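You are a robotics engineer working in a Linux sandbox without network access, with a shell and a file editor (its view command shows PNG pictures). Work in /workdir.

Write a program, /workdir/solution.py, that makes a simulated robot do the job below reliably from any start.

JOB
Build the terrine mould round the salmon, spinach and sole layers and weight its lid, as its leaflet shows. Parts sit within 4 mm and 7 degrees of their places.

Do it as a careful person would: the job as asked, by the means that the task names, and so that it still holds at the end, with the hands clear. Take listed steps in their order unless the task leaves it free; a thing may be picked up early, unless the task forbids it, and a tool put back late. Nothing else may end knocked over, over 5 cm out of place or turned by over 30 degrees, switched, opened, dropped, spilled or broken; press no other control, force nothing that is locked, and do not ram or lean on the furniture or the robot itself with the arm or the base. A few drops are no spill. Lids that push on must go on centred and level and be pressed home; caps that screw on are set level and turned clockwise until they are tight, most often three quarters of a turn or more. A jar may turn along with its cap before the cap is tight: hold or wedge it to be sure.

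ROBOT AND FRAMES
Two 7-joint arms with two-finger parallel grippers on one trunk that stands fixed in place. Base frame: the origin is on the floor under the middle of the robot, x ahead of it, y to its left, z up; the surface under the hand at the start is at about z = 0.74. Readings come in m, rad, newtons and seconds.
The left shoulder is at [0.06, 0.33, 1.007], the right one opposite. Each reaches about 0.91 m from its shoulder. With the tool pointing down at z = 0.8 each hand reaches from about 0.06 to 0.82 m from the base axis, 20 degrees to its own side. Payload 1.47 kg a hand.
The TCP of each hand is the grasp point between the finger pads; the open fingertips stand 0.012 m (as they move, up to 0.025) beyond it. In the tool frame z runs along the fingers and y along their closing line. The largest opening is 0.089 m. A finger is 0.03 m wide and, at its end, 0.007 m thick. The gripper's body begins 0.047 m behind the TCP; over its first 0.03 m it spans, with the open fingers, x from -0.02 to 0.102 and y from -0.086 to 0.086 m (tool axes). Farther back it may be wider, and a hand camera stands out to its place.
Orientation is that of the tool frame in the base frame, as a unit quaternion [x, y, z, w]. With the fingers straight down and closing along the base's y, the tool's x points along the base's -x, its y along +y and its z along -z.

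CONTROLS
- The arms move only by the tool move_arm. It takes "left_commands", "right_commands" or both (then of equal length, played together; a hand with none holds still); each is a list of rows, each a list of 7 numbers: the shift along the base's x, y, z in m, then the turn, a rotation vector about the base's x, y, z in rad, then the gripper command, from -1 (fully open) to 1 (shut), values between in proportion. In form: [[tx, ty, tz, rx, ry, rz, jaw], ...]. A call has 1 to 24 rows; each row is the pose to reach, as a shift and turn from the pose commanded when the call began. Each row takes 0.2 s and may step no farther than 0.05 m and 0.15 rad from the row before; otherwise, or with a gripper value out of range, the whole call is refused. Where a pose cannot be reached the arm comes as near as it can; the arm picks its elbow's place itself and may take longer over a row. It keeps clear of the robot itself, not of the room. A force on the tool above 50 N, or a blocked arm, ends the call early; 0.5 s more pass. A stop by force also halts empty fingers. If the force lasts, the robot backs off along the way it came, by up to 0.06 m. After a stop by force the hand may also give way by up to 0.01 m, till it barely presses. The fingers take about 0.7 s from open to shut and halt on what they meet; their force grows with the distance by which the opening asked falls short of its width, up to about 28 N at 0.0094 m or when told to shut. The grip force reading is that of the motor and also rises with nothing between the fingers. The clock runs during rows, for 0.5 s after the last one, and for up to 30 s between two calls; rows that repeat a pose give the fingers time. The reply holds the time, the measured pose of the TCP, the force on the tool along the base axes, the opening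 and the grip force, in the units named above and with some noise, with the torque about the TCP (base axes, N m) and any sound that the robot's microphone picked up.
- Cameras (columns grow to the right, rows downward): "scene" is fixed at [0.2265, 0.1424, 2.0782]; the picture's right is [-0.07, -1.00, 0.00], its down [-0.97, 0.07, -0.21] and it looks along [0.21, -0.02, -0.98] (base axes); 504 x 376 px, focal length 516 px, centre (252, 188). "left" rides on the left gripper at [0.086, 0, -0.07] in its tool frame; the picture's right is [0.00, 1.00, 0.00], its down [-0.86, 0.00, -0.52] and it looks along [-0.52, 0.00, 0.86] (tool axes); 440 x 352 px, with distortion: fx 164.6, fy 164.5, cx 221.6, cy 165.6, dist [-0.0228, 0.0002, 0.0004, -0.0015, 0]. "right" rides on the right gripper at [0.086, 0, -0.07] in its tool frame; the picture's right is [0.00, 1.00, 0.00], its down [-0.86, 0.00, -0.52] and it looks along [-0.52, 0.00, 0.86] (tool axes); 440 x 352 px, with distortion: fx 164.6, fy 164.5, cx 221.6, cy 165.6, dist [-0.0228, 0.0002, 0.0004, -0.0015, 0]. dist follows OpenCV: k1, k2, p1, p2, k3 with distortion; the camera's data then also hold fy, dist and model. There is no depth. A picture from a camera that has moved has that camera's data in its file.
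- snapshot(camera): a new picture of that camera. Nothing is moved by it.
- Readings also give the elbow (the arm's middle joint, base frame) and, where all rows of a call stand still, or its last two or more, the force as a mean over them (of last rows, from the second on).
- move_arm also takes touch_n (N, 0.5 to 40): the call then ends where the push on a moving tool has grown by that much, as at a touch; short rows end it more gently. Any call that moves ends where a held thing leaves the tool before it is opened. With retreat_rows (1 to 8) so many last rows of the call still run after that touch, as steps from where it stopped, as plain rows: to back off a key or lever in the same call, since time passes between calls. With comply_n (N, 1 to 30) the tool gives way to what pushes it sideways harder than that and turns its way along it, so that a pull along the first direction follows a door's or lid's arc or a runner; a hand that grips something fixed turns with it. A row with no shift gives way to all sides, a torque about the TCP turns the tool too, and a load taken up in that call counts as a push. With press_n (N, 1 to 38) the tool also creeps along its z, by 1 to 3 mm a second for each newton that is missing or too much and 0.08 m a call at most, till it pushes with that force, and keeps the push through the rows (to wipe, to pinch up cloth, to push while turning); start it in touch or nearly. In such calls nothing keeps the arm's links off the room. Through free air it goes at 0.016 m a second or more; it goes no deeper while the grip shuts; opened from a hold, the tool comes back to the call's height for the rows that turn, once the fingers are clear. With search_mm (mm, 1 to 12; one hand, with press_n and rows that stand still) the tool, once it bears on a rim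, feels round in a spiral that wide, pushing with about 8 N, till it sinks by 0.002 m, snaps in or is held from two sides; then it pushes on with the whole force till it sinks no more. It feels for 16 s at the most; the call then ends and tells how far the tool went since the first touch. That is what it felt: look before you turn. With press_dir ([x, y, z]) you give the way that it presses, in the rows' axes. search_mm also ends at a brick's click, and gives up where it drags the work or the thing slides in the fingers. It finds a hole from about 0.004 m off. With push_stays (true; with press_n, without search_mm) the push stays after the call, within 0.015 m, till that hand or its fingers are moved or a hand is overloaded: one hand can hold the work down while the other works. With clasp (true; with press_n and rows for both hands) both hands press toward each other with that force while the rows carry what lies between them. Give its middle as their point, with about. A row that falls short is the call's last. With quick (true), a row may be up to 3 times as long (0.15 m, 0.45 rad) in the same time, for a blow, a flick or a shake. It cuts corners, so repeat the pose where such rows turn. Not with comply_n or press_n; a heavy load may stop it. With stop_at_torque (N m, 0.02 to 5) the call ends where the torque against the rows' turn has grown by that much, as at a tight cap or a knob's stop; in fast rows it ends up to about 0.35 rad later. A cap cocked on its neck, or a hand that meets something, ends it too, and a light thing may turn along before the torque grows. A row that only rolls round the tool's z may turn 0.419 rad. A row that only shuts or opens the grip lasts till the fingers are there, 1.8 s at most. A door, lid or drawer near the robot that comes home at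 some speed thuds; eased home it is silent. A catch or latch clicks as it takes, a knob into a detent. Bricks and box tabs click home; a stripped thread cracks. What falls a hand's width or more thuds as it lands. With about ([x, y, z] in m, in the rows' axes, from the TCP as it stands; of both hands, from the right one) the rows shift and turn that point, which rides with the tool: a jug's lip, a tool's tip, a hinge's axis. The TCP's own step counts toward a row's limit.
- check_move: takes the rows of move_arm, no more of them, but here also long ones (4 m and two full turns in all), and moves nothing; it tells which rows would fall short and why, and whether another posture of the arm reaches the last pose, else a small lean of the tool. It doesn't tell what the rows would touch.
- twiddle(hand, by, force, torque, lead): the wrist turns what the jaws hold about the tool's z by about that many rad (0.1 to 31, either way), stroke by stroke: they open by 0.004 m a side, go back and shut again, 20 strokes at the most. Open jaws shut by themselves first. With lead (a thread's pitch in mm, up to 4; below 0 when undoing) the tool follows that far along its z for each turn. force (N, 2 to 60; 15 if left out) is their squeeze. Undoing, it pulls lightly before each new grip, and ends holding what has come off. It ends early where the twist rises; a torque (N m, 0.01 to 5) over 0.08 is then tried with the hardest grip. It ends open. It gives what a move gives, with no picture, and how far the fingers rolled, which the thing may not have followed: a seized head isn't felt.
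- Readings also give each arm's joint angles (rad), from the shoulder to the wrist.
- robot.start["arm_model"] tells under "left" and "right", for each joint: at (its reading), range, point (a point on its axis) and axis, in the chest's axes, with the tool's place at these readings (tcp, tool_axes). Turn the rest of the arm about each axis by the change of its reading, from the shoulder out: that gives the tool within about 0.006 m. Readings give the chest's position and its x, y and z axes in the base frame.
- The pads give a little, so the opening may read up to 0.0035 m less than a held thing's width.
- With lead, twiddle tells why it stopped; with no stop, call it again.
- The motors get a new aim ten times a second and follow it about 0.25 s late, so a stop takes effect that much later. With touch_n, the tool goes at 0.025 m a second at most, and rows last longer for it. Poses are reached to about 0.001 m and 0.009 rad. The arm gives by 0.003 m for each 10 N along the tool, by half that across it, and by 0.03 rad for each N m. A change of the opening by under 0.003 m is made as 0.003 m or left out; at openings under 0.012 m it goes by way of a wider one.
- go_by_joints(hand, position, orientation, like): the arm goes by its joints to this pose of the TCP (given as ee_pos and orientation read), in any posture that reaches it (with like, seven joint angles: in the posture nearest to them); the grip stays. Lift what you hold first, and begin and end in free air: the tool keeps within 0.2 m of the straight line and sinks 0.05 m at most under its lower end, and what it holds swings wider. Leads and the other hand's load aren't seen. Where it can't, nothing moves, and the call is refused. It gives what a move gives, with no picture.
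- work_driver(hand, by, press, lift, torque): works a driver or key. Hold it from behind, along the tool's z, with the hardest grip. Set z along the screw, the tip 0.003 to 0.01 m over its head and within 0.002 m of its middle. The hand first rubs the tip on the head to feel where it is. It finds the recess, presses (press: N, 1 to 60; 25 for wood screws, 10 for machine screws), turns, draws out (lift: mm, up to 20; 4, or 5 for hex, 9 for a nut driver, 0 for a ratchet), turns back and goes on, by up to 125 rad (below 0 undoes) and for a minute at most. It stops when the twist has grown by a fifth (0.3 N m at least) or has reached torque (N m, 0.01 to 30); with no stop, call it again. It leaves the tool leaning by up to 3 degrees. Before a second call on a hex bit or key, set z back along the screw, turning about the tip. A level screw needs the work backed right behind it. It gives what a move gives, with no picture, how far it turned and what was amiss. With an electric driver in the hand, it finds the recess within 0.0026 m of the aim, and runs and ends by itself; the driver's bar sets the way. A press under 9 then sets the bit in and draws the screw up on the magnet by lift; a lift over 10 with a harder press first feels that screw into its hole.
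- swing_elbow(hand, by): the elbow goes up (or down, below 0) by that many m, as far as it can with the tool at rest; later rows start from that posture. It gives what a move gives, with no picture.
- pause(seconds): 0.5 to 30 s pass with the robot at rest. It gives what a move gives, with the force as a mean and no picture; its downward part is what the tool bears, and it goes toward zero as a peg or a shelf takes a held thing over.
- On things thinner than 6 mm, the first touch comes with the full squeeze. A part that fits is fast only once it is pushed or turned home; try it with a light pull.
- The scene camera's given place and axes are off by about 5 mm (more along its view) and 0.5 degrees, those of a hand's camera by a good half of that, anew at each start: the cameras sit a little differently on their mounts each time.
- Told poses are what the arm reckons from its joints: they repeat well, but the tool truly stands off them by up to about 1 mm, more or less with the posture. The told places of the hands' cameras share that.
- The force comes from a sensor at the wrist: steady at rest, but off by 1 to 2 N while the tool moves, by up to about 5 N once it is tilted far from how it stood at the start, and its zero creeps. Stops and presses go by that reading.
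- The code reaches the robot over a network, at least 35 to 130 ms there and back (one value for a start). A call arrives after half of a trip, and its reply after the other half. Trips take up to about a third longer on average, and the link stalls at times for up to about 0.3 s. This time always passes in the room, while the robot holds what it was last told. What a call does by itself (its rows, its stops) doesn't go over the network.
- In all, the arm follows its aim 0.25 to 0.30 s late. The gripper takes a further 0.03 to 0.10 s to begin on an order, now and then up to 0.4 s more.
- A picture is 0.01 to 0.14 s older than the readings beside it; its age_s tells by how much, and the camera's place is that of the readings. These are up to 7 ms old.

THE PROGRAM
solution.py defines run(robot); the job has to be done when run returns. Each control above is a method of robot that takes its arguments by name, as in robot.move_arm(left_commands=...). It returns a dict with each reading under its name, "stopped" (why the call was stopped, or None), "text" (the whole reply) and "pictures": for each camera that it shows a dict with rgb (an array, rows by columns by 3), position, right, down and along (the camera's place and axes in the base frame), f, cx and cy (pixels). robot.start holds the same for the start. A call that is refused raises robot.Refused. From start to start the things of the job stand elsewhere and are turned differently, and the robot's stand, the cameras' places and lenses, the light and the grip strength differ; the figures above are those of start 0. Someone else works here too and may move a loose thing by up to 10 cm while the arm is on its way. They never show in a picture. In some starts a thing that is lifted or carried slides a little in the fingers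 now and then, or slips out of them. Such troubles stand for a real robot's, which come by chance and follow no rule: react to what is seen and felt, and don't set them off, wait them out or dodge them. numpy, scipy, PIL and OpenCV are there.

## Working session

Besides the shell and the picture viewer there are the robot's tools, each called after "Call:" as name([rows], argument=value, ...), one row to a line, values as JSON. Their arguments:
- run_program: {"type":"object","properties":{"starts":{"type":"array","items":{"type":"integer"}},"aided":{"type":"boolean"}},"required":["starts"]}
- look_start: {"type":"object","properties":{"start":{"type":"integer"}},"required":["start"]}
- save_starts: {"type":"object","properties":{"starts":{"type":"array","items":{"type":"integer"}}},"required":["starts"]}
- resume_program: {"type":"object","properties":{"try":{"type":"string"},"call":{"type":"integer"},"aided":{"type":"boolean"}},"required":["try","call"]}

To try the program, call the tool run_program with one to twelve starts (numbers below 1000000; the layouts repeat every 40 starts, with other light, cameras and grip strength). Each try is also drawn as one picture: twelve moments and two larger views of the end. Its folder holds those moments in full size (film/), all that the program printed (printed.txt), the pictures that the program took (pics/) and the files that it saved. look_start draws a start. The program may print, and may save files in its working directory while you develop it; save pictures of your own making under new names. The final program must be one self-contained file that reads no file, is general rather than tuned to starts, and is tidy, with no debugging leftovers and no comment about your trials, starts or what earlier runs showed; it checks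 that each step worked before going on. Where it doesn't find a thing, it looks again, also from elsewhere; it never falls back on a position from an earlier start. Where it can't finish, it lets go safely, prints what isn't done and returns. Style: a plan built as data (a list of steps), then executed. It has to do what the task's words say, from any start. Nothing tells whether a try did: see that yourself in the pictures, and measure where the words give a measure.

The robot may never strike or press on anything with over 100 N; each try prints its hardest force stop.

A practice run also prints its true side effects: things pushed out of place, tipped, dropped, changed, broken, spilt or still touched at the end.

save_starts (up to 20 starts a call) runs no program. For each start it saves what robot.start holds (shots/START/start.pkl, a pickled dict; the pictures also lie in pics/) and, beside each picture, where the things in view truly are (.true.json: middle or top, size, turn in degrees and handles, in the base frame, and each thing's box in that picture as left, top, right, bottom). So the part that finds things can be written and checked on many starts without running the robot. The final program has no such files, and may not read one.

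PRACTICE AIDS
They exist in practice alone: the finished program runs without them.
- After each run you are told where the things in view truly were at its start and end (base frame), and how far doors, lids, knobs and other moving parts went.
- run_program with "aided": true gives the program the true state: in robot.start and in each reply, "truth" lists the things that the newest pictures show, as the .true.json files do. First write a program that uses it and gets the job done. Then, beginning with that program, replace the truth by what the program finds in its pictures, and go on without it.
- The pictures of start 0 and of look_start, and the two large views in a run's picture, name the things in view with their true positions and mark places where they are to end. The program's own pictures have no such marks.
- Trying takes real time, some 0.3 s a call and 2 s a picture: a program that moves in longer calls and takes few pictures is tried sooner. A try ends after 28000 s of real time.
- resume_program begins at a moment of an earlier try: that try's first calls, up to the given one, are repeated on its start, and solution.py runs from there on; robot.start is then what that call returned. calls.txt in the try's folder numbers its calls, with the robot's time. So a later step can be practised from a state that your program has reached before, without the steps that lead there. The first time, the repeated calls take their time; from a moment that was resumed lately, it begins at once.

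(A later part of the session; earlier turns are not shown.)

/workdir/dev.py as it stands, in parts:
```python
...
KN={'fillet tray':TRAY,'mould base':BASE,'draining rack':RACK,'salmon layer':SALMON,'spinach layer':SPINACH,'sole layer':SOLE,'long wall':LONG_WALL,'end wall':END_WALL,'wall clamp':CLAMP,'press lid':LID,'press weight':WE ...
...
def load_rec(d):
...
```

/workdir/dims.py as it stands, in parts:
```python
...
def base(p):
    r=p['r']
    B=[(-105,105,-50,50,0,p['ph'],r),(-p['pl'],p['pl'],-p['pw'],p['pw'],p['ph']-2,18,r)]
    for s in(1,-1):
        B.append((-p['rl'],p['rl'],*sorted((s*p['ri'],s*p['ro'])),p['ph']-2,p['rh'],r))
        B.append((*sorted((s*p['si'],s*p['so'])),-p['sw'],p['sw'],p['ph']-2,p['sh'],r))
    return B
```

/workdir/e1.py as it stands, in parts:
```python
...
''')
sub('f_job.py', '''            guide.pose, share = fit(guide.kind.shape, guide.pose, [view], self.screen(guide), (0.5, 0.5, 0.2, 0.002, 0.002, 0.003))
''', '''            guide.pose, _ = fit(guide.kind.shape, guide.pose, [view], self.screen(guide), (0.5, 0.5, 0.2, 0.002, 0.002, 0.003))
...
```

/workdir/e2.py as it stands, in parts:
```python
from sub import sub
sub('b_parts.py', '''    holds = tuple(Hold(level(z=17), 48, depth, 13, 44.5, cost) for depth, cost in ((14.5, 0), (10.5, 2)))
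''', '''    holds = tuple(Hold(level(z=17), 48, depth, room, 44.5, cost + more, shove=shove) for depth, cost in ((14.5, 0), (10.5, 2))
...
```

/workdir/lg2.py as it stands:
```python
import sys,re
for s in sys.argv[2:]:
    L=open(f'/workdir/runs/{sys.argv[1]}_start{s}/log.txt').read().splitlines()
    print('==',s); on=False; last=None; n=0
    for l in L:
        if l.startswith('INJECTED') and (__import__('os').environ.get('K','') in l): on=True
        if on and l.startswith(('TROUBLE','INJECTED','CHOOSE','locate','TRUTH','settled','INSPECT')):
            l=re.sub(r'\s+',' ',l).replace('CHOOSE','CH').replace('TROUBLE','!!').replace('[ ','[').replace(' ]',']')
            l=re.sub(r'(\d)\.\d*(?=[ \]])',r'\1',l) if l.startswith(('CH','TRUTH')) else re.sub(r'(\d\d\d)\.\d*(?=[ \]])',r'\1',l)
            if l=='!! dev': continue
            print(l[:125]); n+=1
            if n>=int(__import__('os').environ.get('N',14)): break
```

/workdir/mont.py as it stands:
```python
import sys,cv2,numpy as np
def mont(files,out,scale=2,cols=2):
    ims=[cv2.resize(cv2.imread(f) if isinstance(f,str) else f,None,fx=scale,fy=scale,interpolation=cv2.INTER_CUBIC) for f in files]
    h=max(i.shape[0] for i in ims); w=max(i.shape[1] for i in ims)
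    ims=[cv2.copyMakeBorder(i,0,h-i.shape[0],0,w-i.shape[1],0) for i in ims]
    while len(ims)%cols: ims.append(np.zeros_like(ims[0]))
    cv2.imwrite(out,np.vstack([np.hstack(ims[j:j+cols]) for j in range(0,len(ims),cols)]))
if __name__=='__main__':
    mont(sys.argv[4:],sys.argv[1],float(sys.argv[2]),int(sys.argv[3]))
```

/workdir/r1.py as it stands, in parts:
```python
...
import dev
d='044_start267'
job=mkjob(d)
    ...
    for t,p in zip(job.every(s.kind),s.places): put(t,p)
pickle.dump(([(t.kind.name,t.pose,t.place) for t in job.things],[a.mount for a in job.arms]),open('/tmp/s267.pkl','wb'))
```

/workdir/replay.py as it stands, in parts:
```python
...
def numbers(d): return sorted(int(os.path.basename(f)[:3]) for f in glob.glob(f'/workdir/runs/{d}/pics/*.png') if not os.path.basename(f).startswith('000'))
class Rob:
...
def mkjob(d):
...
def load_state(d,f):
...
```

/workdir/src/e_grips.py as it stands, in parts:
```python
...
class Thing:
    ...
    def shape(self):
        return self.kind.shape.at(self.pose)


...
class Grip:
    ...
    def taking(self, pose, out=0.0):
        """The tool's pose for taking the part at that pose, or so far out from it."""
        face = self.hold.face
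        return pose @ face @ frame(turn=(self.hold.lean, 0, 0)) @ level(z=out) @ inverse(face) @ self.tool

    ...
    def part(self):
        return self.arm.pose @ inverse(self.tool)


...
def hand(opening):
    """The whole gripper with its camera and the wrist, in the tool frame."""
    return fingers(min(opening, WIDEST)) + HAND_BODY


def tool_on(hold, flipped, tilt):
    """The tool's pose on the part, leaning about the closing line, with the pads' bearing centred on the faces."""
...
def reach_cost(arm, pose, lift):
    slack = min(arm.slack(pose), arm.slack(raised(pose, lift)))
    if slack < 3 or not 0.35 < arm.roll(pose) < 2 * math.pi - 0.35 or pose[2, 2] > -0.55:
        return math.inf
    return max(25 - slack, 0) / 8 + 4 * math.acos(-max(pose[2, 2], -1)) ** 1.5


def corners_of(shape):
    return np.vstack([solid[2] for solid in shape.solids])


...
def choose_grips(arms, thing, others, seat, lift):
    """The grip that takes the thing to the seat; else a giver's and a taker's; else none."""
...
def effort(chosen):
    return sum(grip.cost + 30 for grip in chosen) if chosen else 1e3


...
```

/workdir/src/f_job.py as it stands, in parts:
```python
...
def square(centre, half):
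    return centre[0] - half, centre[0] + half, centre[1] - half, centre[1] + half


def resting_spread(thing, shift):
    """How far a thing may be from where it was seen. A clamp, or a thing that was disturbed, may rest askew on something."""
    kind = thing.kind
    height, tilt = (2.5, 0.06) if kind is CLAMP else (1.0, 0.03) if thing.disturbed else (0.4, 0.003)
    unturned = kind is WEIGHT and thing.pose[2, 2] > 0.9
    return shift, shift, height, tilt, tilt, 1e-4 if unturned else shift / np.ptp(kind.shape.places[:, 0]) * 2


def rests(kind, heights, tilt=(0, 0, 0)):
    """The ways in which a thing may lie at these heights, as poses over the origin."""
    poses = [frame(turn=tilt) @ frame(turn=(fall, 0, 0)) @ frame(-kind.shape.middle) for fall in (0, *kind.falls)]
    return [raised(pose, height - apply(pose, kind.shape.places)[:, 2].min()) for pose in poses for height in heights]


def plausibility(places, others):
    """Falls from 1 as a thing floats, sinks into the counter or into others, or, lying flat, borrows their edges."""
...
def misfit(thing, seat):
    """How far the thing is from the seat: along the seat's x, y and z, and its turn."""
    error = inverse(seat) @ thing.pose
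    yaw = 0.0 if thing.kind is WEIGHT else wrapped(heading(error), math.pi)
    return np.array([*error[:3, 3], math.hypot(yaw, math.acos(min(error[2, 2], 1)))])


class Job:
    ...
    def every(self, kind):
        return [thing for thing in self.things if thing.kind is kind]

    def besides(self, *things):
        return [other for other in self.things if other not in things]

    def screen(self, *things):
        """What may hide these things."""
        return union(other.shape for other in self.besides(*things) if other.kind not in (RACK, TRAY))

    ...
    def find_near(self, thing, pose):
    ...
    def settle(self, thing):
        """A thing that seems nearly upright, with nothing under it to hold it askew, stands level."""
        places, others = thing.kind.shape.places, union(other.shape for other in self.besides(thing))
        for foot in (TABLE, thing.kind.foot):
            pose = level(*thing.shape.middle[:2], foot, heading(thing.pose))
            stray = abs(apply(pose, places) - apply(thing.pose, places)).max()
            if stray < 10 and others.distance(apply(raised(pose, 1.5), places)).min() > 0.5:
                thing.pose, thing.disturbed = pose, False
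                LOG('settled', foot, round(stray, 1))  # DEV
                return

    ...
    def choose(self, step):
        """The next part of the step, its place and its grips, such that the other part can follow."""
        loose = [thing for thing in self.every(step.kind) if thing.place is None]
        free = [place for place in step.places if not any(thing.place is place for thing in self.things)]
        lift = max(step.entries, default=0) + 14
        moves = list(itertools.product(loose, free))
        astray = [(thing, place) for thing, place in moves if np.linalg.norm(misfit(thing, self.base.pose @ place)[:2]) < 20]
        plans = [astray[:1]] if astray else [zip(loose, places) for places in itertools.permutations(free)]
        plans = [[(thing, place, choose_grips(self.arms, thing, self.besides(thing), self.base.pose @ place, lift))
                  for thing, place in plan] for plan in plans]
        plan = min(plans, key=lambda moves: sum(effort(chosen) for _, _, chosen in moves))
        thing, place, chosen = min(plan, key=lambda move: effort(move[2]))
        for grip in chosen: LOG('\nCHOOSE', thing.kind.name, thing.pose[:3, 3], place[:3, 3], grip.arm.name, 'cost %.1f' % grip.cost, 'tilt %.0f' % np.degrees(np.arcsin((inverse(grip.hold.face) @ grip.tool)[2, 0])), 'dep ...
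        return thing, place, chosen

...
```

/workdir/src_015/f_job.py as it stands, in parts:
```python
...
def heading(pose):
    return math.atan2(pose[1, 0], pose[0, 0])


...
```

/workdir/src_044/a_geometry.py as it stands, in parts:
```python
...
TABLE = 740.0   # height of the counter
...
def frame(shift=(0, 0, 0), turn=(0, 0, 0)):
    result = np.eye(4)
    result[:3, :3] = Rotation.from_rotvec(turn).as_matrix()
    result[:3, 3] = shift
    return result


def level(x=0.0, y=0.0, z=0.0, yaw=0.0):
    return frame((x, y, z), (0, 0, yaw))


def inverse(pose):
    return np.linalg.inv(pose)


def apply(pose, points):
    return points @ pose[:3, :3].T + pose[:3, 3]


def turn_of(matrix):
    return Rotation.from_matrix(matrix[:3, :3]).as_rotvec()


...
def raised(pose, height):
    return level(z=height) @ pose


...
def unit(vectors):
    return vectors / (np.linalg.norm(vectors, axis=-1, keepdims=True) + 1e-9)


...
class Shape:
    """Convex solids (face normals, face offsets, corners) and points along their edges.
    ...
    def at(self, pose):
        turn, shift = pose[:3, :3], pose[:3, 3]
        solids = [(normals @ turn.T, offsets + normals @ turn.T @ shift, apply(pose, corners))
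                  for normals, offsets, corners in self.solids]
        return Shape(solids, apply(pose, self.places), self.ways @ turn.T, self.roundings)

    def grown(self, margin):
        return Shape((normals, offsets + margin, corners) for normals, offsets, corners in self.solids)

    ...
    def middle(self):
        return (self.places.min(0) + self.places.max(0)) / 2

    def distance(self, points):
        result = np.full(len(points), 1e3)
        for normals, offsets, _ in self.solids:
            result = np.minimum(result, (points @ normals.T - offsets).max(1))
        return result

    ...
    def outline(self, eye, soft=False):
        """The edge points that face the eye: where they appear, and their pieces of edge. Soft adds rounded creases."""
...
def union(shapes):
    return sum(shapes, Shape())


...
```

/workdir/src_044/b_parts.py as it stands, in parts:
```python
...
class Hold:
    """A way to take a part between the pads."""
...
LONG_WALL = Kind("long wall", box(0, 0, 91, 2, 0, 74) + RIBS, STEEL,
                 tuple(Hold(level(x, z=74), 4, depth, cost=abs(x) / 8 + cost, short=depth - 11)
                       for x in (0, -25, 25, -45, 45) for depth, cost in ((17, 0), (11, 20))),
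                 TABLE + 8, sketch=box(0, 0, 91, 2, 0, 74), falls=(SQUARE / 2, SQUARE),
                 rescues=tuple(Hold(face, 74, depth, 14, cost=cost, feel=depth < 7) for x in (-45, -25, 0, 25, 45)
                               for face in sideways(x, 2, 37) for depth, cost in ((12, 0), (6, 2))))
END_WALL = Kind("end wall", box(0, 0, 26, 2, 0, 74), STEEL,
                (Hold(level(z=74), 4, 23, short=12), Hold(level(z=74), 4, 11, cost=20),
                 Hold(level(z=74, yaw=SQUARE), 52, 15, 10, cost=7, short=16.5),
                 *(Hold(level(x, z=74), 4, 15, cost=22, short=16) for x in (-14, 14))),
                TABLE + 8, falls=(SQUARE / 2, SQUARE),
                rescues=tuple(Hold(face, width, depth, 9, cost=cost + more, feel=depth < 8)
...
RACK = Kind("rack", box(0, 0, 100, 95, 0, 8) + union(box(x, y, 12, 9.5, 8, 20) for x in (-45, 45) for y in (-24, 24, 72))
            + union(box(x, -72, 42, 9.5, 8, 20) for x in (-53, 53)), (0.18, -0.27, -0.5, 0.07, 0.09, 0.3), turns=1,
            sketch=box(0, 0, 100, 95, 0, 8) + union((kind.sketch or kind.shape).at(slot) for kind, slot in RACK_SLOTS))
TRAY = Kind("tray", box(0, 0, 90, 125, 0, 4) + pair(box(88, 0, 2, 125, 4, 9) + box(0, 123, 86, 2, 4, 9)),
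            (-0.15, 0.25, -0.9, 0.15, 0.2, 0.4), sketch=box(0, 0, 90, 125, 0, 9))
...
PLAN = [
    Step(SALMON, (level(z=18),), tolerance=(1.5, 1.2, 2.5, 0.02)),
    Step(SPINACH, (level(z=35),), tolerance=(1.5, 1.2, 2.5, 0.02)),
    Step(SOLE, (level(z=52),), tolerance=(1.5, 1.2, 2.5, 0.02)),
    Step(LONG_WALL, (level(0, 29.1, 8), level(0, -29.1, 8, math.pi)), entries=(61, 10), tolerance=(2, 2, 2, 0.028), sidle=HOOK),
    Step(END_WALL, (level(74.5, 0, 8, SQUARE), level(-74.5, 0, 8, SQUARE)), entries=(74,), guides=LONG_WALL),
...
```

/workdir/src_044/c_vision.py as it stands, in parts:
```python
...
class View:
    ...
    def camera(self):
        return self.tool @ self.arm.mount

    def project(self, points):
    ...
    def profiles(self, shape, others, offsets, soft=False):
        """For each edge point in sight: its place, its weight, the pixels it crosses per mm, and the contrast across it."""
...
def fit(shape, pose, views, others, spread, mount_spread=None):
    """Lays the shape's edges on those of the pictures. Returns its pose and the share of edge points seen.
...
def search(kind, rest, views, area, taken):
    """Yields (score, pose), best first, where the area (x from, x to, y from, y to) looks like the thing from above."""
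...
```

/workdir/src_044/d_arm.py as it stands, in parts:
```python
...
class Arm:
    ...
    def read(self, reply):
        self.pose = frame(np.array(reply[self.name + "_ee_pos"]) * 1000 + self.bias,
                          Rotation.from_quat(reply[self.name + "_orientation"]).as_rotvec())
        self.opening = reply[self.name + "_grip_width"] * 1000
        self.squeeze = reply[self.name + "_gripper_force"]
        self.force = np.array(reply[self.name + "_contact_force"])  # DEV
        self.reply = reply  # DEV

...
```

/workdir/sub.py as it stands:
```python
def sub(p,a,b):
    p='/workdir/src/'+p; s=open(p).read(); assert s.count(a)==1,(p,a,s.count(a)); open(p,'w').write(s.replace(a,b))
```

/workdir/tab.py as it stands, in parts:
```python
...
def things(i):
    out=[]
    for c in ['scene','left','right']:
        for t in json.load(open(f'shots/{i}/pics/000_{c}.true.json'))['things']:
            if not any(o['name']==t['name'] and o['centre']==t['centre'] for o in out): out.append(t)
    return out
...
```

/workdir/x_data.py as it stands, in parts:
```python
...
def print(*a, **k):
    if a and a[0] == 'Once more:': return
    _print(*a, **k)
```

View /workdir/v/a.png

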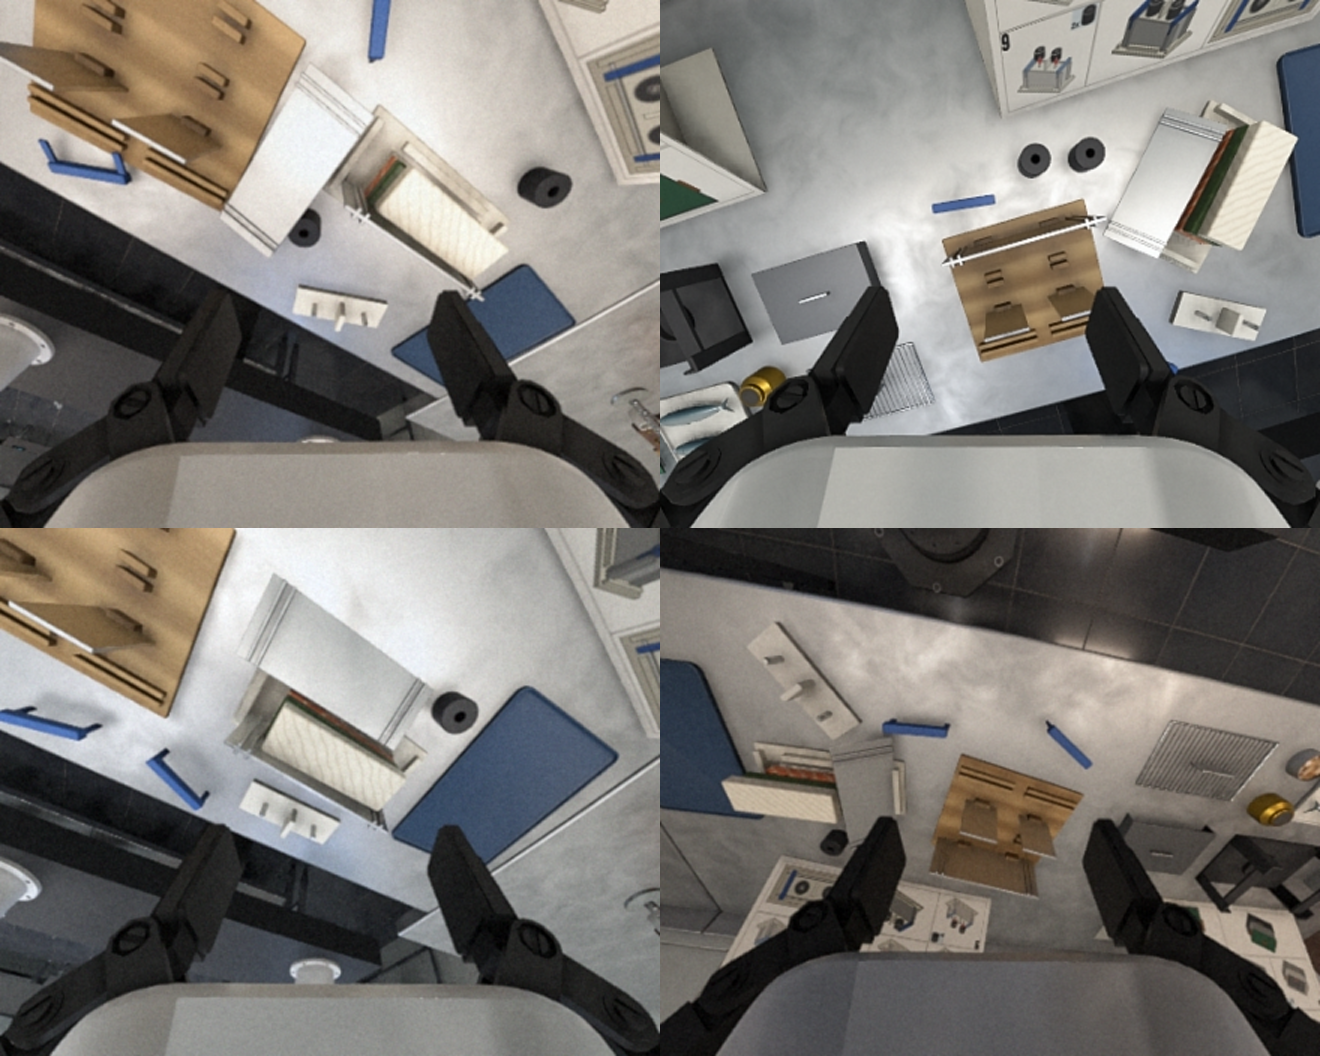

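```bash
cd /workdir && python3 - <<'E'
import glob,re,collections,os
n=0; ev=[]
for d in sorted(glob.glob('runs/0[0-4][0-9]_*')):
    if not os.path.exists(d+'/log.txt'): continue
    L=open(d+'/log.txt').read().splitlines()
    if any('INJECT' in l for l in L) or not any(l.startswith('CHOOSE') for l in L): continue
    picks=sum(l.startswith('slip') for l in L)
    if picks<6: continue
    n+=1; kind=None; since=0; t0=None
    for l in L:
        if l.startswith('CHOOSE'): kind=' '.join(l.split()[1:3]).split(' [')[0]
        if l.startswith('slip'): since=0; t0=tl
        m=re.search(r' t ([\d.]+)',l)
        if m: tl=float(m[1])
        if l.startswith('  move'):
            since+=1
            if 'held thing left' in l or 'held thing' in l:
                ev.append((kind,since,re.search(r'row (\d+)',l)[1],l.split()[2],round(tl-t0,1),d[5:]))
print(n,len(ev))
for e in sorted(ev,key=lambda e:(e[1],e[4])): print(*e,end=' | ')
E
echo; cat runs/04[24]_*/printed.txt | grep -o "row [0-9]* .*held" | sort | uniq -c
```

```text
118 28
long wall 1 4 4 1.4 015_start6 | salmon layer 1 4 4 1.4 028_start216 | weight 1 4 4 2.2 026_start111 | lid 2 3 5 2.6 026_start117 | lid 2 5 5 2.7 015_start2 | salmon layer 2 3 3 2.7 016_start3 | lid 2 5 5 2.9 016_start6 | weight 2 5 6 2.9 016_start6 | salmon layer 2 3 3 2.9 019_start24 | salmon layer 2 3 3 2.9 019_start27 | long wall 2 5 5 2.9 026_start111 | long wall 2 5 5 3.0 015_start2 | weight 2 4 6 3.0 022_start52 | spinach layer 2 3 3 3.0 025_start99 | sole layer 2 5 5 3.1 023_start54 | sole layer 2 4 4 3.1 026_start111 | lid 2 4 5 3.1 029_start220 | weight 2 5 6 3.2 023_start54 | end wall 2 5 5 3.3 028_start216 | end wall 2 5 5 3.6 016_start7 | salmon layer 3 6 9 4.3 022_start76 | spinach layer 3 6 9 4.4 029_start223 | end wall 3 4 17 4.5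 023_start101 | salmon layer 3 5 9 4.6 019_start24 | salmon layer 3 7 9 4.7 027_start204 | long wall 3 5 10 4.8 024_start90 | weight 3 4 15 5.1 025_start99 | end wall 3 8 14 5.2 015_start3 | 
      1 row 11 (right hand): the held
      1 row 2 (right hand): the held
      1 row 3 (left hand): the held
      1 row 4 (right hand): the held
      2 row 5 (left hand): the held
      1 row 7 (right hand): the held
      1 row 9 (left hand): the held
```

```bash
cd /workdir && K="end wall" N=44 python3 lg2.py 045 271 | grep -v "^TRUTH.*err [0-3]$"; K="weight" N=24 python3 lg2.py 045 277 | grep -v "^TRUTH.*err [0-3]$"
```

```text
== 271
INJECTED end wall 0.87 250
locate end wall [645 67.7 751] tilt 91 23 0.63
CH end wall [508 189 748] [-74 0 8] right cost 1 tilt 0 depth 23 room 20 0 lean 0 at [0 0 74]
INJECTED end wall 0.42 310
locate end wall [430 -1.6 754] tilt 98 20 0.49
TRUTH [562 73 783] tilt 30 err 154
CH end wall [418 32 759] [-74 0 8] left cost 1 tilt 0 depth 12 room 9 0 lean 0 at [0 2 37]
CH end wall [418 32 759] [-74 0 8] right cost 1 tilt 0 depth 23 room 20 0 lean 0 at [0 0 74]
!! the end wall is not where it was
locate end wall [537 -136 788] tilt 45 -172 0.35
TRUTH [562 73 783] tilt 30 err 211
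locate end wall [284 -421 742] tilt 90 90 0.19
TRUTH [562 73 783] tilt 30 err 568
locate end wall [369 -358 751] tilt 90 0 0.24
TRUTH [646 69 751] tilt 90 err 509
CH end wall [548 -160 761] [-74 0 8] left cost 5 tilt 5 depth 23 room 20 0 lean 0 at [0 0 74]
!! the end wall is not where it was
locate end wall [588 -111 757] tilt 90 92 0.34
TRUTH [562 73 783] tilt 30 err 188
locate end wall [276 -422 768] tilt 47 8 0.23
TRUTH [562 73 783] tilt 30 err 572
locate end wall [372 -351 740] tilt 91 0 0.25
TRUTH [562 73 783] tilt 30 err 467
CH end wall [551 -113 757] [-74 0 8] right cost 16 tilt -25 depth 12 room 9 0 lean 0 at [-28 2 37]
CH end wall [551 -113 757] [-74 0 8] left cost 3 tilt 20 depth 23 room 20 0 lean 0 at [0 0 74]
!! the end wall is not in the fingers
locate end wall [707 -249 796] tilt 17 82 0.38
TRUTH [646 69 751] tilt 90 err 328
locate end wall [284 -421 741] tilt 90 90 0.19
TRUTH [562 73 783] tilt 31 err 568
locate end wall [369 -358 751] tilt 90 0 0.23
TRUTH [562 73 783] tilt 31 err 474
CH end wall [717 -253 761] [-74 0 8] right cost 1 tilt 0 depth 23 room 20 0 lean 0 at [0 0 74]
!! the end wall is not where it was
locate end wall [818 -195 761] tilt 86 0 0.28
TRUTH [646 69 751] tilt 90 err 316
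locate end wall [284 -421 742] tilt 90 89 0.23
TRUTH [562 73 783] tilt 31 err 569
locate end wall [369 -358 750] tilt 90 0 0.25
TRUTH [562 73 783] tilt 31 err 474
!! the end wall was not found
locate end wall [811 -247 784] tilt 3 175 0.25
TRUTH [646 69 751] tilt 90 err 359
== 277
INJECTED weight 0.79 154
locate weight [667 -6.8 835] tilt 5 15 0.6
CH weight [668 -6 820] [-37 0 79] left cost 0 tilt 0 depth 23 room 16 0 lean 0 at [0 0 30]
!! the weight is not in the fingers
locate weight [668 -9.2 835] tilt 6 15 0.56
CH weight [670 -9 820] [-37 0 79] left cost 0 tilt 0 depth 23 room 16 0 lean 0 at [0 0 30]
!! the weight is not in the fingers
locate weight [669 -11.5 835] tilt 5 0 0.59
locate weight [302 225 759] tilt 90 -91 0.2
TRUTH [670 -11 836] tilt 7 err 444
locate weight [277 226 767] tilt 90 -89 0.23
TRUTH [670 -11 836] tilt 7 err 464
CH weight [670 -12 820] [-37 0 79] right cost 0 tilt -5 depth 23 room 16 0 lean 0 at [0 0 30]
INSPECT weight 0.28 [0.4 -1.5 14.6 1.7] -15.0 0.49/0.43
!! the weight is not seen in its place
locate weight [667 -15.9 834] tilt 1 15 0.28
TRUTH [659 -9 831] tilt 31 err 11
locate weight [301 -144 759] tilt 90 -92 0.21
TRUTH [659 -9 831] tilt 31 err 389
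locate weight [255 -249 776] tilt 91 -89 0.24
TRUTH [659 -9 831] tilt 31 err 473
```

```bash
cd /workdir && cat > bench.py <<'E'
from dev import *
import dev
from replay import Rob
K={k.name:k for k in KN.values()}
def cases(pattern):
    for f in sorted(glob.glob(f'/workdir/runs/{pattern}/cases.pkl')):
        d=f.split('/')[-2]; C=pickle.load(open(f,'rb')); V=None; seen=[]
        for n,c in enumerate(C):
            name=c['things'][c['index']][0]; kind=K[name]
            twins=[apply(p,kind.shape.middle) for i,(k,p,_) in enumerate(c['things']) if k==name and i!=c['index']]
            T=[t for t in c['truth'] if t['name'].endswith(name) and all(np.linalg.norm(np.array(t['centre'])*1e3-w)>12 for w in twins)]
            if not T: continue
            t=T[-1]; m=np.array(t['centre'])*1e3; a=c['area']
            inside=a[0]<m[0]<a[1] and a[2]<m[1]<a[3]
            key=(name,len(c['views']),inside)
            if any(k==key and np.linalg.norm(m-w)<8 for k,w in seen): continue
            seen.append((key,m))
            if V is None: V,_=load_rec(d)
            job=Job(Rob(d)); job.things=[Thing(K[k],p,pl) for k,p,pl in c['things']]; job.base=job.things[0]
            def views(ids):
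                out=[V[i] for i in ids]
                for v in out: v.arm.mount=c['mounts'][v.arm.name]
                return out
            job.first_views=views(c['first']); job.first_things=[Thing(K[k],p) for k,p in c['first_parts']]
            job.first_parts=union(t.shape for t in job.first_things if t.kind not in (RACK,TRAY)).grown(5)
            thing=job.things[c['index']]; thing.disturbed=True; thing.handled=c['handled']
            yield dict(id=f'{d[:3]}_{d[9:]}.{n}',job=job,thing=thing,views=views(c['views']),area=a,mid=m,tilt=t['tilt'],inside=inside,result=c['result'])
def ways_of(job,kind,near):
    if not near: return rests(kind,[TABLE])
    got=[]
    j=Job.__new__(Job); j.__dict__.update(job.__dict__); j.look_around=lambda *a:None; j.locate=lambda t,v,a,w: got.extend(w)
    j.find_near(Thing(kind,np.eye(4)),np.eye(4)); return got
if __name__=='__main__':
    for c in cases(sys.argv[1]):
        e=np.linalg.norm(apply(c['result'][1],c['thing'].kind.shape.middle)-c['mid'])
        print(c['id'],c['thing'].kind.name[:6],len(c['views']),'in' if c['inside'] else 'OUT','t%d'%c['tilt'],'m%.2f'%c['result'][0],'e%.0f'%e,end=' | ')
E
OMP_NUM_THREADS=1 python3 bench.py '045_*'
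```

```text
045_270.0 salmon 3 in t0 m0.69 e2 | 045_270.1 spinac 3 in t0 m0.63 e1 | 045_270.3 long w 3 in t72 m0.45 e2 | 045_270.6 long w 6 in t72 m0.39 e8 | 045_271.0 long w 3 in t97 m0.50 e2 | 045_271.1 end wa 3 in t90 m0.63 e1 | 045_271.2 end wa 3 in t30 m0.49 e154 | 045_271.3 end wa 3 OUT t30 m0.35 e211 | 045_271.4 end wa 6 in t30 m0.19 e568 | 045_272.0 long w 3 in t0 m0.52 e1 | 045_272.1 end wa 3 in t90 m0.52 e1 | 045_272.2 end wa 3 in t82 m0.78 e2 | 045_272.3 end wa 3 in t90 m0.64 e2 | 045_272.4 end wa 6 in t90 m0.48 e2 | 045_272.6 clamp 3 OUT t103 m0.54 e277 | 045_272.7 clamp 3 in t103 m0.58 e1 | 045_272.8 lid 3 in t5 m0.52 e1 | 045_272.9 weight 3 in t0 m0.69 e1 | 045_272.10 weight 3 in t0 m0.58 e2 | 045_273.0 spinac 3 in t0 m0.71 e0 | 045_273.1 spinac 3 in t3 m0.67 e1 | 045_273.2 long w 3 in t72 m0.48 e2 | 045_273.5 long w 6 in t72 m0.31 e11 | 045_274.0 long w 3 in t18 m0.54 e2 | 045_274.1 long w 3 in t0 m0.53 e2 | 045_274.3 long w 6 in t0 m0.35 e369 | 045_274.4 long w 3 OUT t0 m0.23 e425 | 045_275.0 sole l 3 in t28 m0.46 e2 | 045_275.1 long w 3 in t0 m0.44 e1 | 045_275.2 end wa 3 in t75 m0.59 e2 | 045_275.3 end wa 3 in t76 m0.62 e2 | 045_275.4 clamp 3 in t90 m0.47 e3 | 045_275.5 weight 3 OUT t90 m0.20 e208 | 045_275.6 weight 6 in t90 m0.45 e2 | 045_275.7 weight 3 in t90 m0.54 e2 | 045_276.0 long w 3 in t110 m0.51 e1 | 045_276.1 long w 3 in t104 m0.51 e2 | 045_276.2 long w 3 OUT t105 m0.23 e28 | 045_276.3 long w 6 in t105 m0.41 e5 | 045_276.4 long w 3 in t105 m0.48 e1 | 045_277.0 long w 3 in t6 m0.49 e1 | 045_277.1 end wa 3 in t89 m0.73 e1 | 045_277.2 end wa 3 in t83 m0.69 e7 | 045_277.3 end wa 3 in t90 m0.78 e91 | 045_277.4 end wa 6 in t90 m0.62 e91 | 045_277.7 clamp 3 in t90 m0.63 e1 | 045_277.8 weight 3 in t7 m0.60 e1 | 045_277.11 weight 6 in t7 m0.20 e444 |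 045_277.12 weight 3 OUT t7 m0.23 e464 | 045_277.13 weight 3 in t31 m0.28 e11 | 045_277.14 weight 6 in t31 m0.21 e389 | 045_277.15 weight 3 OUT t31 m0.24 e473 | 
```

```bash
cd /workdir && cat > feat.py <<'E'
from bench import *
import copy, replay
def without(self, shape, thick=2):
    view = copy.copy(self); view.clear = self.clear.copy()
    places, pieces = shape.outline(self.camera[:3, 3], soft=True)
    ends = np.stack([self.project(places - pieces / 2), self.project(places + pieces / 2)], 1).round().astype(np.int32)
    cv2.polylines(view.clear, list(ends[(ends > -50).all((1, 2))]), False, 0, thick)
    return view
def count(shape,views,screen): return sum(v.profiles(shape,screen,np.zeros(1))[1].sum() for v in views)
def hits(shape,views,screen):
    off=np.arange(-3,3.1,.5); n=h=0
    for v in views:
        p,w,r,c=v.profiles(shape,screen,off)
        if not len(p): continue
        l,m,rr=c[:,:-2],c[:,1:-1],c[:,2:]
        pk=np.where((m>l)&(m>=rr),m,0)[:,abs(off[1:-1])<0.8].max(1)
        n+=w.sum(); h+=(w*(pk>2.8)).sum()
    return h,n
def extra():
    d='044_start267'; job=replay.load_state(d,'/tmp/s267.pkl'); job.first_views=job.views(replay.numbers(d)[:6])
    j0=replay.mkjob(d); job.first_things=j0.things; job.first_parts=j0.first_parts
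    ew=max(job.every(END_WALL),key=lambda t:t.pose[1,3]); ew.disturbed=ew.handled=True
    yield dict(id='267',job=job,thing=ew,views=job.views([249,251,253]),area=square((500,150),130),mid=np.array([475.5,134,758.5]),tilt=60,inside=True)
if __name__=='__main__':
  out=[]; part=int(sys.argv[2])
  for n,c in enumerate(itertools.chain(extra() if sys.argv[1]=='045_*' else [],cases(sys.argv[1]))):
    if n%2!=part: continue
    job,thing,views=c['job'],c['thing'],c['views']; kind=thing.kind; screen=job.screen(thing)
    known=union(o.shape for o in job.besides(thing)); fresh=[without(v,known) for v in views]
    first=[without(v,union(t.shape for t in job.first_things)) for v in job.first_views]
    ways=ways_of(job,kind,len(views)==3); rows=[]
    for variant,vs in (('plain',views),('fresh',fresh)):
        guesses=sorted([g for rest in ways for g in itertools.islice(search(kind,rest,vs,c['area'],screen),3)],key=lambda g:-g[0])[:24]
        for rank,(score,guess) in enumerate(guesses):
            starts=[(guess,5 if kind is LONG_WALL else 3,0.0)] if abs(guess[2,:3]).max()>.999 else []
            starts.append((fit(kind.shape,guess,views,screen,(4,4,4,.13,.13,.06))[0],2,.025))
            for pose,shift,doubt in starts:
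                pose,share=fit(kind.shape,pose,views,screen,resting_spread(replace(thing,pose=pose),shift))
                sh=kind.shape.at(pose); tilt=np.degrees(np.arccos(np.clip(pose[2,2],-1,1)))
                r=dict(variant=variant,rank=rank,score=score,doubt=doubt,share=share,pose=pose,err=np.linalg.norm(sh.middle-c['mid']),tilt=tilt,plaus=plausibility(sh.places,screen),
                   all=hits(sh,views,screen),fresh=hits(sh,fresh,screen),gap=known.distance(sh.places).min(),foot=sh.places[:,2].min(),free=(screen.distance(sh.places)>-1.5).mean())
                if share>.3:
                    r['old']=fit(kind.shape,pose,job.first_views,job.first_parts,(1,1,1,.01,.01,.01))[1]; r['oldh']=hits(sh,first,job.first_parts)
                rows.append(r)
    out.append(dict(id=c['id'],kind=kind.name,n=len(views),inside=c['inside'],tilt=c['tilt'],handled=thing.handled,rows=rows)); print(c['id'],end=' ',flush=True)
    pickle.dump(out,open(f'/tmp/feat_{sys.argv[1][:3]}_{part}.pkl','wb'))
E
export OMP_NUM_THREADS=1; (timeout 3000 python3 feat.py '045_*' 0 > /tmp/f0.txt 2>&1 &) ; timeout 560 python3 feat.py '045_*' 1 2>&1 | tail -5; cat /tmp/f0.txt
```

```text
045_270.0 045_270.3 045_271.0 045_271.2 045_271.4 045_272.1 267 045_270.1 045_270.6 045_271.1 045_271.3 045_272.0 045_272.2 
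```

```bash
cd /workdir && export OMP_NUM_THREADS=1; (timeout 3300 python3 feat.py '045_*' 1 > /tmp/f1.txt 2>&1 &); K="end wall" N=42 python3 lg2.py 045 272 277 | grep -v "^TRUTH.*err [0-3]$" | grep -v "INSPECT\|CH clamp\|CH lid\|CH weight\|room 20 0 lean 0 at .0 0 74" | cut -c1-110; grep -A8 "^CHOOSE long wall" runs/045_start277/log.txt | head -0; grep -B1 -A3 "^slip" runs/045_start277/log.txt | sed -n 22,27p | cut -c1-140
```

```text
== 272
INJECTED end wall 0.85 385
locate end wall [629 -128 741] tilt 91 174 0.52
INJECTED end wall 0.41 295
locate end wall [510 69.7 750] tilt 84 149 0.78
CH end wall [491 38 746] [74 0 8] left cost 7 tilt -5 depth 7 room 9 0 lean 0 at [0 2 37]
CH end wall [491 38 746] [74 0 8] right cost 7 tilt 0 depth 15 room 10 0 lean 0 at [0 0 74]
CH end wall [625 -164 743] [-74 0 8] right cost 24 tilt 30 depth 3 room 9 0 lean 0 at [20 2 37]
CH end wall [625 -164 743] [-74 0 8] left cost 26 tilt 10 depth 15 room 20 0 lean 0 at [-14 0 74]
!! the end wall does not go in
locate end wall [632 -83.8 742] tilt 91 2 0.64
locate end wall [629 -81.7 742] tilt 88 2 0.48
locate end wall [632 -83.8 742] tilt 90 2 0.65
CH end wall [631 -46 743] [-74 0 8] right cost 17 tilt 10 depth 3 room 9 0 lean 0 at [28 2 37]
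INJECTED clamp 0.7 383
locate clamp [432 -118 754] tilt 91 142 0.54
!! the clamp is not where it was
locate clamp [709 -143 748] tilt 96 -119 0.58
INJECTED lid 0.84 127
locate lid [515 -89. 847] tilt 5 89 0.52
== 277
INJECTED end wall 0.86 129
locate end wall [660 170 760] tilt 90 -35 0.73
INJECTED end wall 0.73 211
locate end wall [652 182 751] tilt 96 -13 0.69
TRUTH [652 181 758] tilt 83 err 7
CH end wall [681 200 760] [-74 0 8] left cost 7 tilt 5 depth 7 room 9 0 lean 0 at [0 2 22]
!! the end wall is not in the fingers
locate end wall [646 182 755] tilt 102 -13 0.78
locate end wall [646 182 756] tilt 101 -12 0.62
locate end wall [646 182 755] tilt 102 -12 0.78
CH end wall [654 218 763] [-74 0 8] left cost 5 tilt -5 depth 7 room 9 0 lean 0 at [0 2 37]
CH end wall [661 218 755] [74 0 8] left cost 31 tilt 50 depth 3 room 9 0 lean 0 at [-28 2 37]
!! the end wall is not where it was
locate end wall [575 123 747] tilt 90 -1 0.56
CH end wall [576 160 747] [74 0 8] right cost 14 tilt 10 depth 3 room 9 0 lean 0 at [20 2 37]
CH end wall [576 160 747] [74 0 8] left cost 8 tilt 0 depth 15 room 10 0 lean 0 at [0 0 74]
INJECTED clamp 0.52 106
locate clamp [749 106 745] tilt 89 -79 0.63
INJECTED weight 0.79 154
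locate weight [667 -6.8 835] tilt 5 15 0.6
  move l 5 [619.3 264.7 928.1] err [ 0.  -0.1 -0.2] [-1  0 -3] F [ 0.2 -0.1 -1.5] w 3.9/26.2 t 240.3 
  move l 20 [618.8  90.3 928.2] err [ 0.2 -1.  -0.2] [5 0 2] F [ 0.5  0.3 -1.5] w 3.9/26.8 t 244.9 
--
  look 44 fit# 107
slip [ 0.2 -0.5  0.1] [-0.6 -1.   2.4] w 3.9/25.6
  move l 4 [667.4 264.9 849.5] err [-0.4 -0.5 -0.4] [ 1  2 -1] F [ 0.4  0.  -1.6] w 3.9/26.2 t 294.8 
```

```bash
cd /workdir && export OMP_NUM_THREADS=1; python3 - <<'E'
from sub import sub
sub('b_parts.py','''                 rescues=tuple(Hold(face, 74, depth, 14, cost=cost, feel=depth < 7) for x in (-45, -25, 0, 25, 45)
                               for face in sideways(x, 2, 37) for depth, cost in ((12, 0), (6, 2))))
''','''                 rescues=tuple(Hold(face, 74, depth, room, cost=cost + more + (x / 40) ** 2, feel=depth < 7)
                               for x in (-92, -80, -45, -25, 0, 25, 45, 80, 92) for face in sideways(x, 2, 37)
                               for depth, cost in ((12, 0), (6, 2)) for room, more in ((14, 0), (7, 3))))
''')
E
cat > r3.py <<'E'
from bench import *
want=sys.argv[2:]
for c in cases(sys.argv[1]):
    if c['id'] not in want: continue
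    job,t=c['job'],c['thing']; t.pose=c['result'][1]; t.pose=raised(t.pose,max(TABLE-apply(t.pose,t.kind.shape.places)[:,2].min(),0))
    step=[s for s in PLAN if s.kind is t.kind][0]
    for place in step.places:
        if any(o.place is not None and np.allclose(o.place,place) for o in job.things): continue
        t0=time.time(); ch=choose_grips(job.arms,t,job.besides(t),job.base.pose@place,max(step.entries)+14)
        print(c['id'],[(g.arm.name,round(g.cost,1),'tilt %.0f'%np.degrees(np.arcsin((inverse(g.hold.face)@g.tool)[2,0])),g.hold.depth,g.hold.room,g.hold.face[:3,3]) for g in ch][:1],'%.1fs'%(time.time()-t0))
E
python3 r3.py '045_start27[0346]' 045_270.3 045_273.2 045_274.0 045_276.0 045_276.1 045_276.4; cat /tmp/f0.txt /tmp/f1.txt
```

```text
045_270.3 [('left', np.float64(22.7), 'tilt -35', 6, 14, array([92.,  2., 37.]))] 28.9s
045_270.3 [('left', np.float64(22.7), 'tilt -35', 6, 14, array([92.,  2., 37.]))] 27.4s
045_273.2 [] 17.4s
045_273.2 [] 17.6s
045_274.0 [('left', np.float64(7.5), 'tilt 0', 17, 20.0, array([45.,  0., 74.]))] 3.8s
045_274.0 [('left', np.float64(7.5), 'tilt 0', 17, 20.0, array([45.,  0., 74.]))] 3.7s
045_276.0 [('right', np.float64(29.3), 'tilt 45', 6, 14, array([-92.,   2.,  37.]))] 9.5s
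045_276.0 [('right', np.float64(29.3), 'tilt 45', 6, 14, array([-92.,   2.,  37.]))] 10.5s
045_276.1 [('right', np.float64(20.5), 'tilt 30', 6, 14, array([-80.,   2.,  37.]))] 11.2s
045_276.4 [('left', np.float64(11.4), 'tilt 0', 6, 14, array([92.,  2., 37.]))] 17.5s
267 045_270.1 045_270.6 045_271.1 045_271.3 045_272.0 045_272.2 045_272.4 045_272.7 045_272.9 045_273.0 045_270.0 
```

```bash
cd /workdir && export OMP_NUM_THREADS=1; python3 - <<'E'
from sub import sub
sub('b_parts.py','''                 rescues=tuple(Hold(face, 74, depth, room, cost=cost + more + (x / 40) ** 2, feel=depth < 7)
                               for x in (-92, -80, -45, -25, 0, 25, 45, 80, 92) for face in sideways(x, 2, 37)
                               for depth, cost in ((12, 0), (6, 2)) for room, more in ((14, 0), (7, 3))))
''','''                 rescues=tuple(Hold(face, 74, depth, room, cost=cost + (x / 40) ** 2, feel=depth < 7)
                               for x in (-90, -72, -45, -25, 0, 25, 45, 72, 90) for face in sideways(x, 2, 37)
                               for depth, room, cost in ((12, 14, 0), (6, 14, 2), (3, 7, 6))))
''')
E
python3 r3.py '045_start27[0346]' 045_270.3 045_273.2 045_276.0 045_276.1 | sed 's/np.float64//'; cat /tmp/f0.txt /tmp/f1.txt
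```

```text
045_270.3 [('left', (18.1), 'tilt -20', 3, 7, array([45.,  2., 37.]))] 22.6s
045_270.3 [('left', (18.1), 'tilt -20', 3, 7, array([45.,  2., 37.]))] 22.3s
045_273.2 [] 15.7s
045_273.2 [] 18.9s
045_276.0 [('right', (29.5), 'tilt 45', 6, 14, array([-90.,   2.,  37.]))] 11.4s
045_276.0 [('right', (29.5), 'tilt 45', 6, 14, array([-90.,   2.,  37.]))] 10.0s
045_276.1 [('right', (20.6), 'tilt 30', 6, 14, array([-90.,   2.,  37.]))] 10.0s
267 045_270.1 045_270.6 045_271.1 045_271.3 045_272.0 045_272.2 045_272.4 045_272.7 045_272.9 045_273.0 045_270.0 
```

```bash
cd /workdir && export OMP_NUM_THREADS=1; cat /tmp/f1.txt; ps aux | grep feat.py | head -3; cat > r4.py <<'E'
from bench import *
import collections
for c in cases(sys.argv[1]):
    if c['id']!=sys.argv[2]: continue
    job,t=c['job'],c['thing']; t.pose=c['result'][1]; print('low',apply(t.pose,t.kind.shape.places)[:,2].min()); t.pose=raised(t.pose,max(TABLE-apply(t.pose,t.kind.shape.places)[:,2].min(),0))
    print('in base',inverse(job.base.pose)@t.pose)
    for hold in t.kind.rescues:
        if (t.pose@hold.face)[2,2]<.5 or hold.depth>3 or abs(hold.face[0,3])<70: continue
        for flipped in (0,1):
          for tilt in (-.5,0,.5):
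            g=Grip(0,None,hold,tool_on(hold,flipped,tilt)); p=g.taking(t.pose); h=hand(hold.width+hold.room).at(p)
            gaps={o.kind.name[:6]:[round(min(part.distance(o.shape.places).min(),o.shape.distance(corners_of(part)).min()),1) for part in (Shape(h.solids[:-2]),Shape(h.solids[-2:]))] for o in job.besides(t)}
            print(hold.face[0,3],flipped,tilt,'z %.1f'%corners_of(h)[:,2].min(),[round(reach_cost(a,p,50)) if reach_cost(a,p,50)<99 else 'x' for a in job.arms],{k:[float(x) for x in v] for k,v in gaps.items() if v[0]<.8 or v[1]<3})
E
python3 r4.py '045_start273' 045_273.2
```

```text
045_270.0 agent    28796  0.0  0.0   7696  3188 ?        S    05:23   0:00 timeout 3000 python3 feat.py 045_* 0
agent    28820  0.0  0.0   7696  3216 ?        S    05:33   0:00 timeout 3300 python3 feat.py 045_* 1
low 738.3462818476653
in base [[  1.     0.01  -0.    19.6 ]
 [ -0.    -0.29  -0.96 -28.62]
 [ -0.01   0.96  -0.29  27.39]
 [  0.     0.     0.     1.  ]]
-90.0 0 -0.5 z 744.8 ['x', 'x'] {'salmon': [-1.8, 60.2], 'spinac': [-3.4, 46.3], 'sole l': [-2.9, 33.0]}
-90.0 0 0 z 744.9 ['x', 'x'] {'salmon': [-3.1, 56.9], 'spinac': [-6.4, 41.2], 'sole l': [-2.9, 25.7]}
-90.0 0 0.5 z 744.7 ['x', 4] {'salmon': [-2.7, 35.5], 'spinac': [-3.4, 23.9], 'sole l': [-2.9, 11.7]}
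-90.0 1 -0.5 z 744.7 ['x', 4] {'salmon': [-2.7, 5.9], 'spinac': [-3.4, -5.2], 'sole l': [-2.9, -17.4], 'weight': [48.1, -7.6]}
-90.0 1 0 z 744.9 ['x', 'x'] {'salmon': [-3.1, 56.5], 'spinac': [-6.4, 40.6], 'sole l': [-2.9, 25.2]}
-90.0 1 0.5 z 744.8 ['x', 'x'] {'salmon': [-1.8, 58.0], 'spinac': [-3.4, 41.4], 'sole l': [-2.9, 33.0]}
-72.0 0 -0.5 z 744.7 ['x', 'x'] {'salmon': [-3.4, 51.6], 'spinac': [-7.2, 37.7], 'sole l': [-0.9, 24.4]}
-72.0 0 0 z 744.8 ['x', 'x'] {'salmon': [-3.2, 56.8], 'spinac': [-7.9, 41.0], 'sole l': [-0.9, 25.6]}
-72.0 0 0.5 z 744.6 ['x', 3] {'salmon': [-3.4, 34.8], 'spinac': [-7.3, 22.8], 'sole l': [-0.9, 12.5]}
-72.0 1 -0.5 z 744.6 ['x', 3] {'salmon': [-3.4, 5.7], 'spinac': [-7.3, -6.3], 'sole l': [-0.9, -17.0], 'weight': [33.1, -7.6]}
-72.0 1 0 z 744.8 ['x', 'x'] {'salmon': [-3.2, 56.5], 'spinac': [-7.9, 40.6], 'sole l': [-0.9, 25.1]}
-72.0 1 0.5 z 744.7 ['x', 'x'] {'salmon': [-3.4, 51.6], 'spinac': [-7.2, 37.7], 'sole l': [-0.9, 24.4]}
72.0 0 -0.5 z 743.7 ['x', 'x'] {'spinac': [9.1, -5.9], 'sole l': [0.8, -17.7], 'weight': [18.6, -4.1]}
72.0 0 0 z 743.9 [1, 2] {'long w': [-3.6, -14.3]}
72.0 0 0.5 z 743.7 [2, 2] {'spinac': [0.6, 56.4], 'long w': [-4.8, -24.5]}
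72.0 1 -0.5 z 743.7 ['x', 2] {'spinac': [0.6, 56.4], 'rack': [6.4, -4.3], 'long w': [-4.8, -17.0]}
72.0 1 0 z 743.9 ['x', 2] {'long w': [-3.6, -24.3]}
72.0 1 0.5 z 743.7 ['x', 'x'] {'long w': [1.3, -8.2]}
90.0 0 -0.5 z 743.6 ['x', 'x'] {'spinac': [19.9, -5.5], 'sole l': [12.2, -16.8], 'rack': [0.3, 34.4], 'long w': [-4.8, -7.4], 'weight': [32.0, -7.5]}
90.0 0 0 z 743.8 [1, 2] {'rack': [-3.2, 25.5], 'long w': [-3.6, -24.3]}
90.0 0 0.5 z 743.6 [2, 2] {'long w': [-0.2, -17.9]}
90.0 1 -0.5 z 743.6 ['x', 2] {'rack': [0.8, -3.9], 'long w': [-0.2, -4.8], 'end wa': [73.1, -4.4]}
90.0 1 0 z 743.8 ['x', 2] {'rack': [-3.2, 25.5], 'long w': [-3.6, -24.3]}
90.0 1 0.5 z 743.6 ['x', 'x'] {'rack': [0.3, 31.1], 'long w': [-4.8, -16.8]}
```

```bash
cd /workdir && sleep 500; cat /tmp/f0.txt; echo; cat /tmp/f1.txt; ps aux | grep "feat.py" | grep -v timeout | cut -c1-100
```

```text
267 045_270.1 045_270.6 045_271.1 045_271.3 045_272.0 045_272.2 045_272.4 045_272.7 045_272.9 045_273.0 045_273.2 045_274.0 045_274.3 045_275.0 045_275.2 045_275.4 045_275.6 
agent    28910  0.0  0.0   4320  2568 ?        S    05:48   0:00 grep feat.py
```

```bash
cd /workdir && python3 - <<'E'
from sub import sub
sub('f_job.py','''        """A thing that seems nearly upright, with nothing under it to hold it askew, stands level."""
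        places, others = thing.kind.shape.places, union(other.shape for other in self.besides(thing))
        for foot in (TABLE, thing.kind.foot):
            pose = level(*thing.shape.middle[:2], foot, heading(thing.pose))
            stray = abs(apply(pose, places) - apply(thing.pose, places)).max()
            if stray < 10 and others.distance(apply(raised(pose, 1.5), places)).min() > 0.5:
''','''        """A thing that seems nearly level, with nothing under it to hold it askew, rests flat on what is under its middle."""
        shape, others = thing.kind.shape, union(other.shape for other in self.besides(thing))
        axes = np.vstack([thing.pose[:3, :3].T, -thing.pose[:3, :3].T])
        lean = np.cross(axes[axes[:, 2].argmax()], (0, 0, 1))
        flat = frame(turn=unit(lean) * math.asin(np.linalg.norm(lean))) @ frame(turn=turn_of(thing.pose)) @ frame(-shape.middle)
        x, y, _ = apply(thing.pose, shape.middle)
        for foot in (TABLE, thing.kind.foot):
            pose = level(x, y, foot - apply(flat, shape.places)[:, 2].min()) @ flat
            stray = abs(apply(pose, shape.places) - thing.shape.places).max()
            borne = foot == TABLE or others.distance(np.array([[x, y, foot - 2]])) < 0
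            if stray < 10 and borne and others.distance(apply(raised(pose, 1.5), shape.places)).min() > 0.5:
''')
sub('f_job.py','''        moves = list(itertools.product(loose, free))
        astray = [(thing, place) for thing, place in moves if np.linalg.norm(misfit(thing, self.base.pose @ place)[:2]) < 20]
        plans = [astray[:1]] if astray else [zip(loose, places) for places in itertools.permutations(free)]
        plans = [[(thing, place, choose_grips(self.arms, thing, self.besides(thing), self.base.pose @ place, lift))
                  for thing, place in plan] for plan in plans]
        plan = min(plans, key=lambda moves: sum(effort(chosen) for _, _, chosen in moves))
''','''
        def move(thing, place):
            seat = self.base.pose @ place
            way = union(step.kind.shape.at(raised(seat, height)) for height in range(2, 100, 15))
            blocked = any(way.distance(other.shape.places).min() < 3 for other in loose if other is not thing)
            return thing, place, [] if blocked else choose_grips(self.arms, thing, self.besides(thing), seat, lift)

        astray = [(thing, place) for thing, place in itertools.product(loose, free)
                  if all(abs(misfit(thing, self.base.pose @ place)) < (15, 15, 30, 0.4))]
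        plans = [astray[:1]] if astray else [zip(loose, places) for places in itertools.permutations(free)]
        plans = [[move(thing, place) for thing, place in plan] for plan in plans]
        plan = min(plans, key=lambda moves: sum(effort(chosen) for _, _, chosen in moves))
''')
E
sleep 400; cat /tmp/f0.txt; echo; cat /tmp/f1.txt
```

```text
267 045_270.1 045_270.6 045_271.1 045_271.3 045_272.0 045_272.2 045_272.4 045_272.7 045_272.9 045_273.0 045_273.2 045_274.0 045_274.3 045_275.0 045_275.2 045_275.4 045_275.6 045_276.0 045_276.2 
045_270.0 045_270.3 045_271.0 045_271.2 045_271.4 045_272.1 045_272.3 045_272.6 045_272.8 045_272.10 045_273.1 045_273.5 045_274.1 
```

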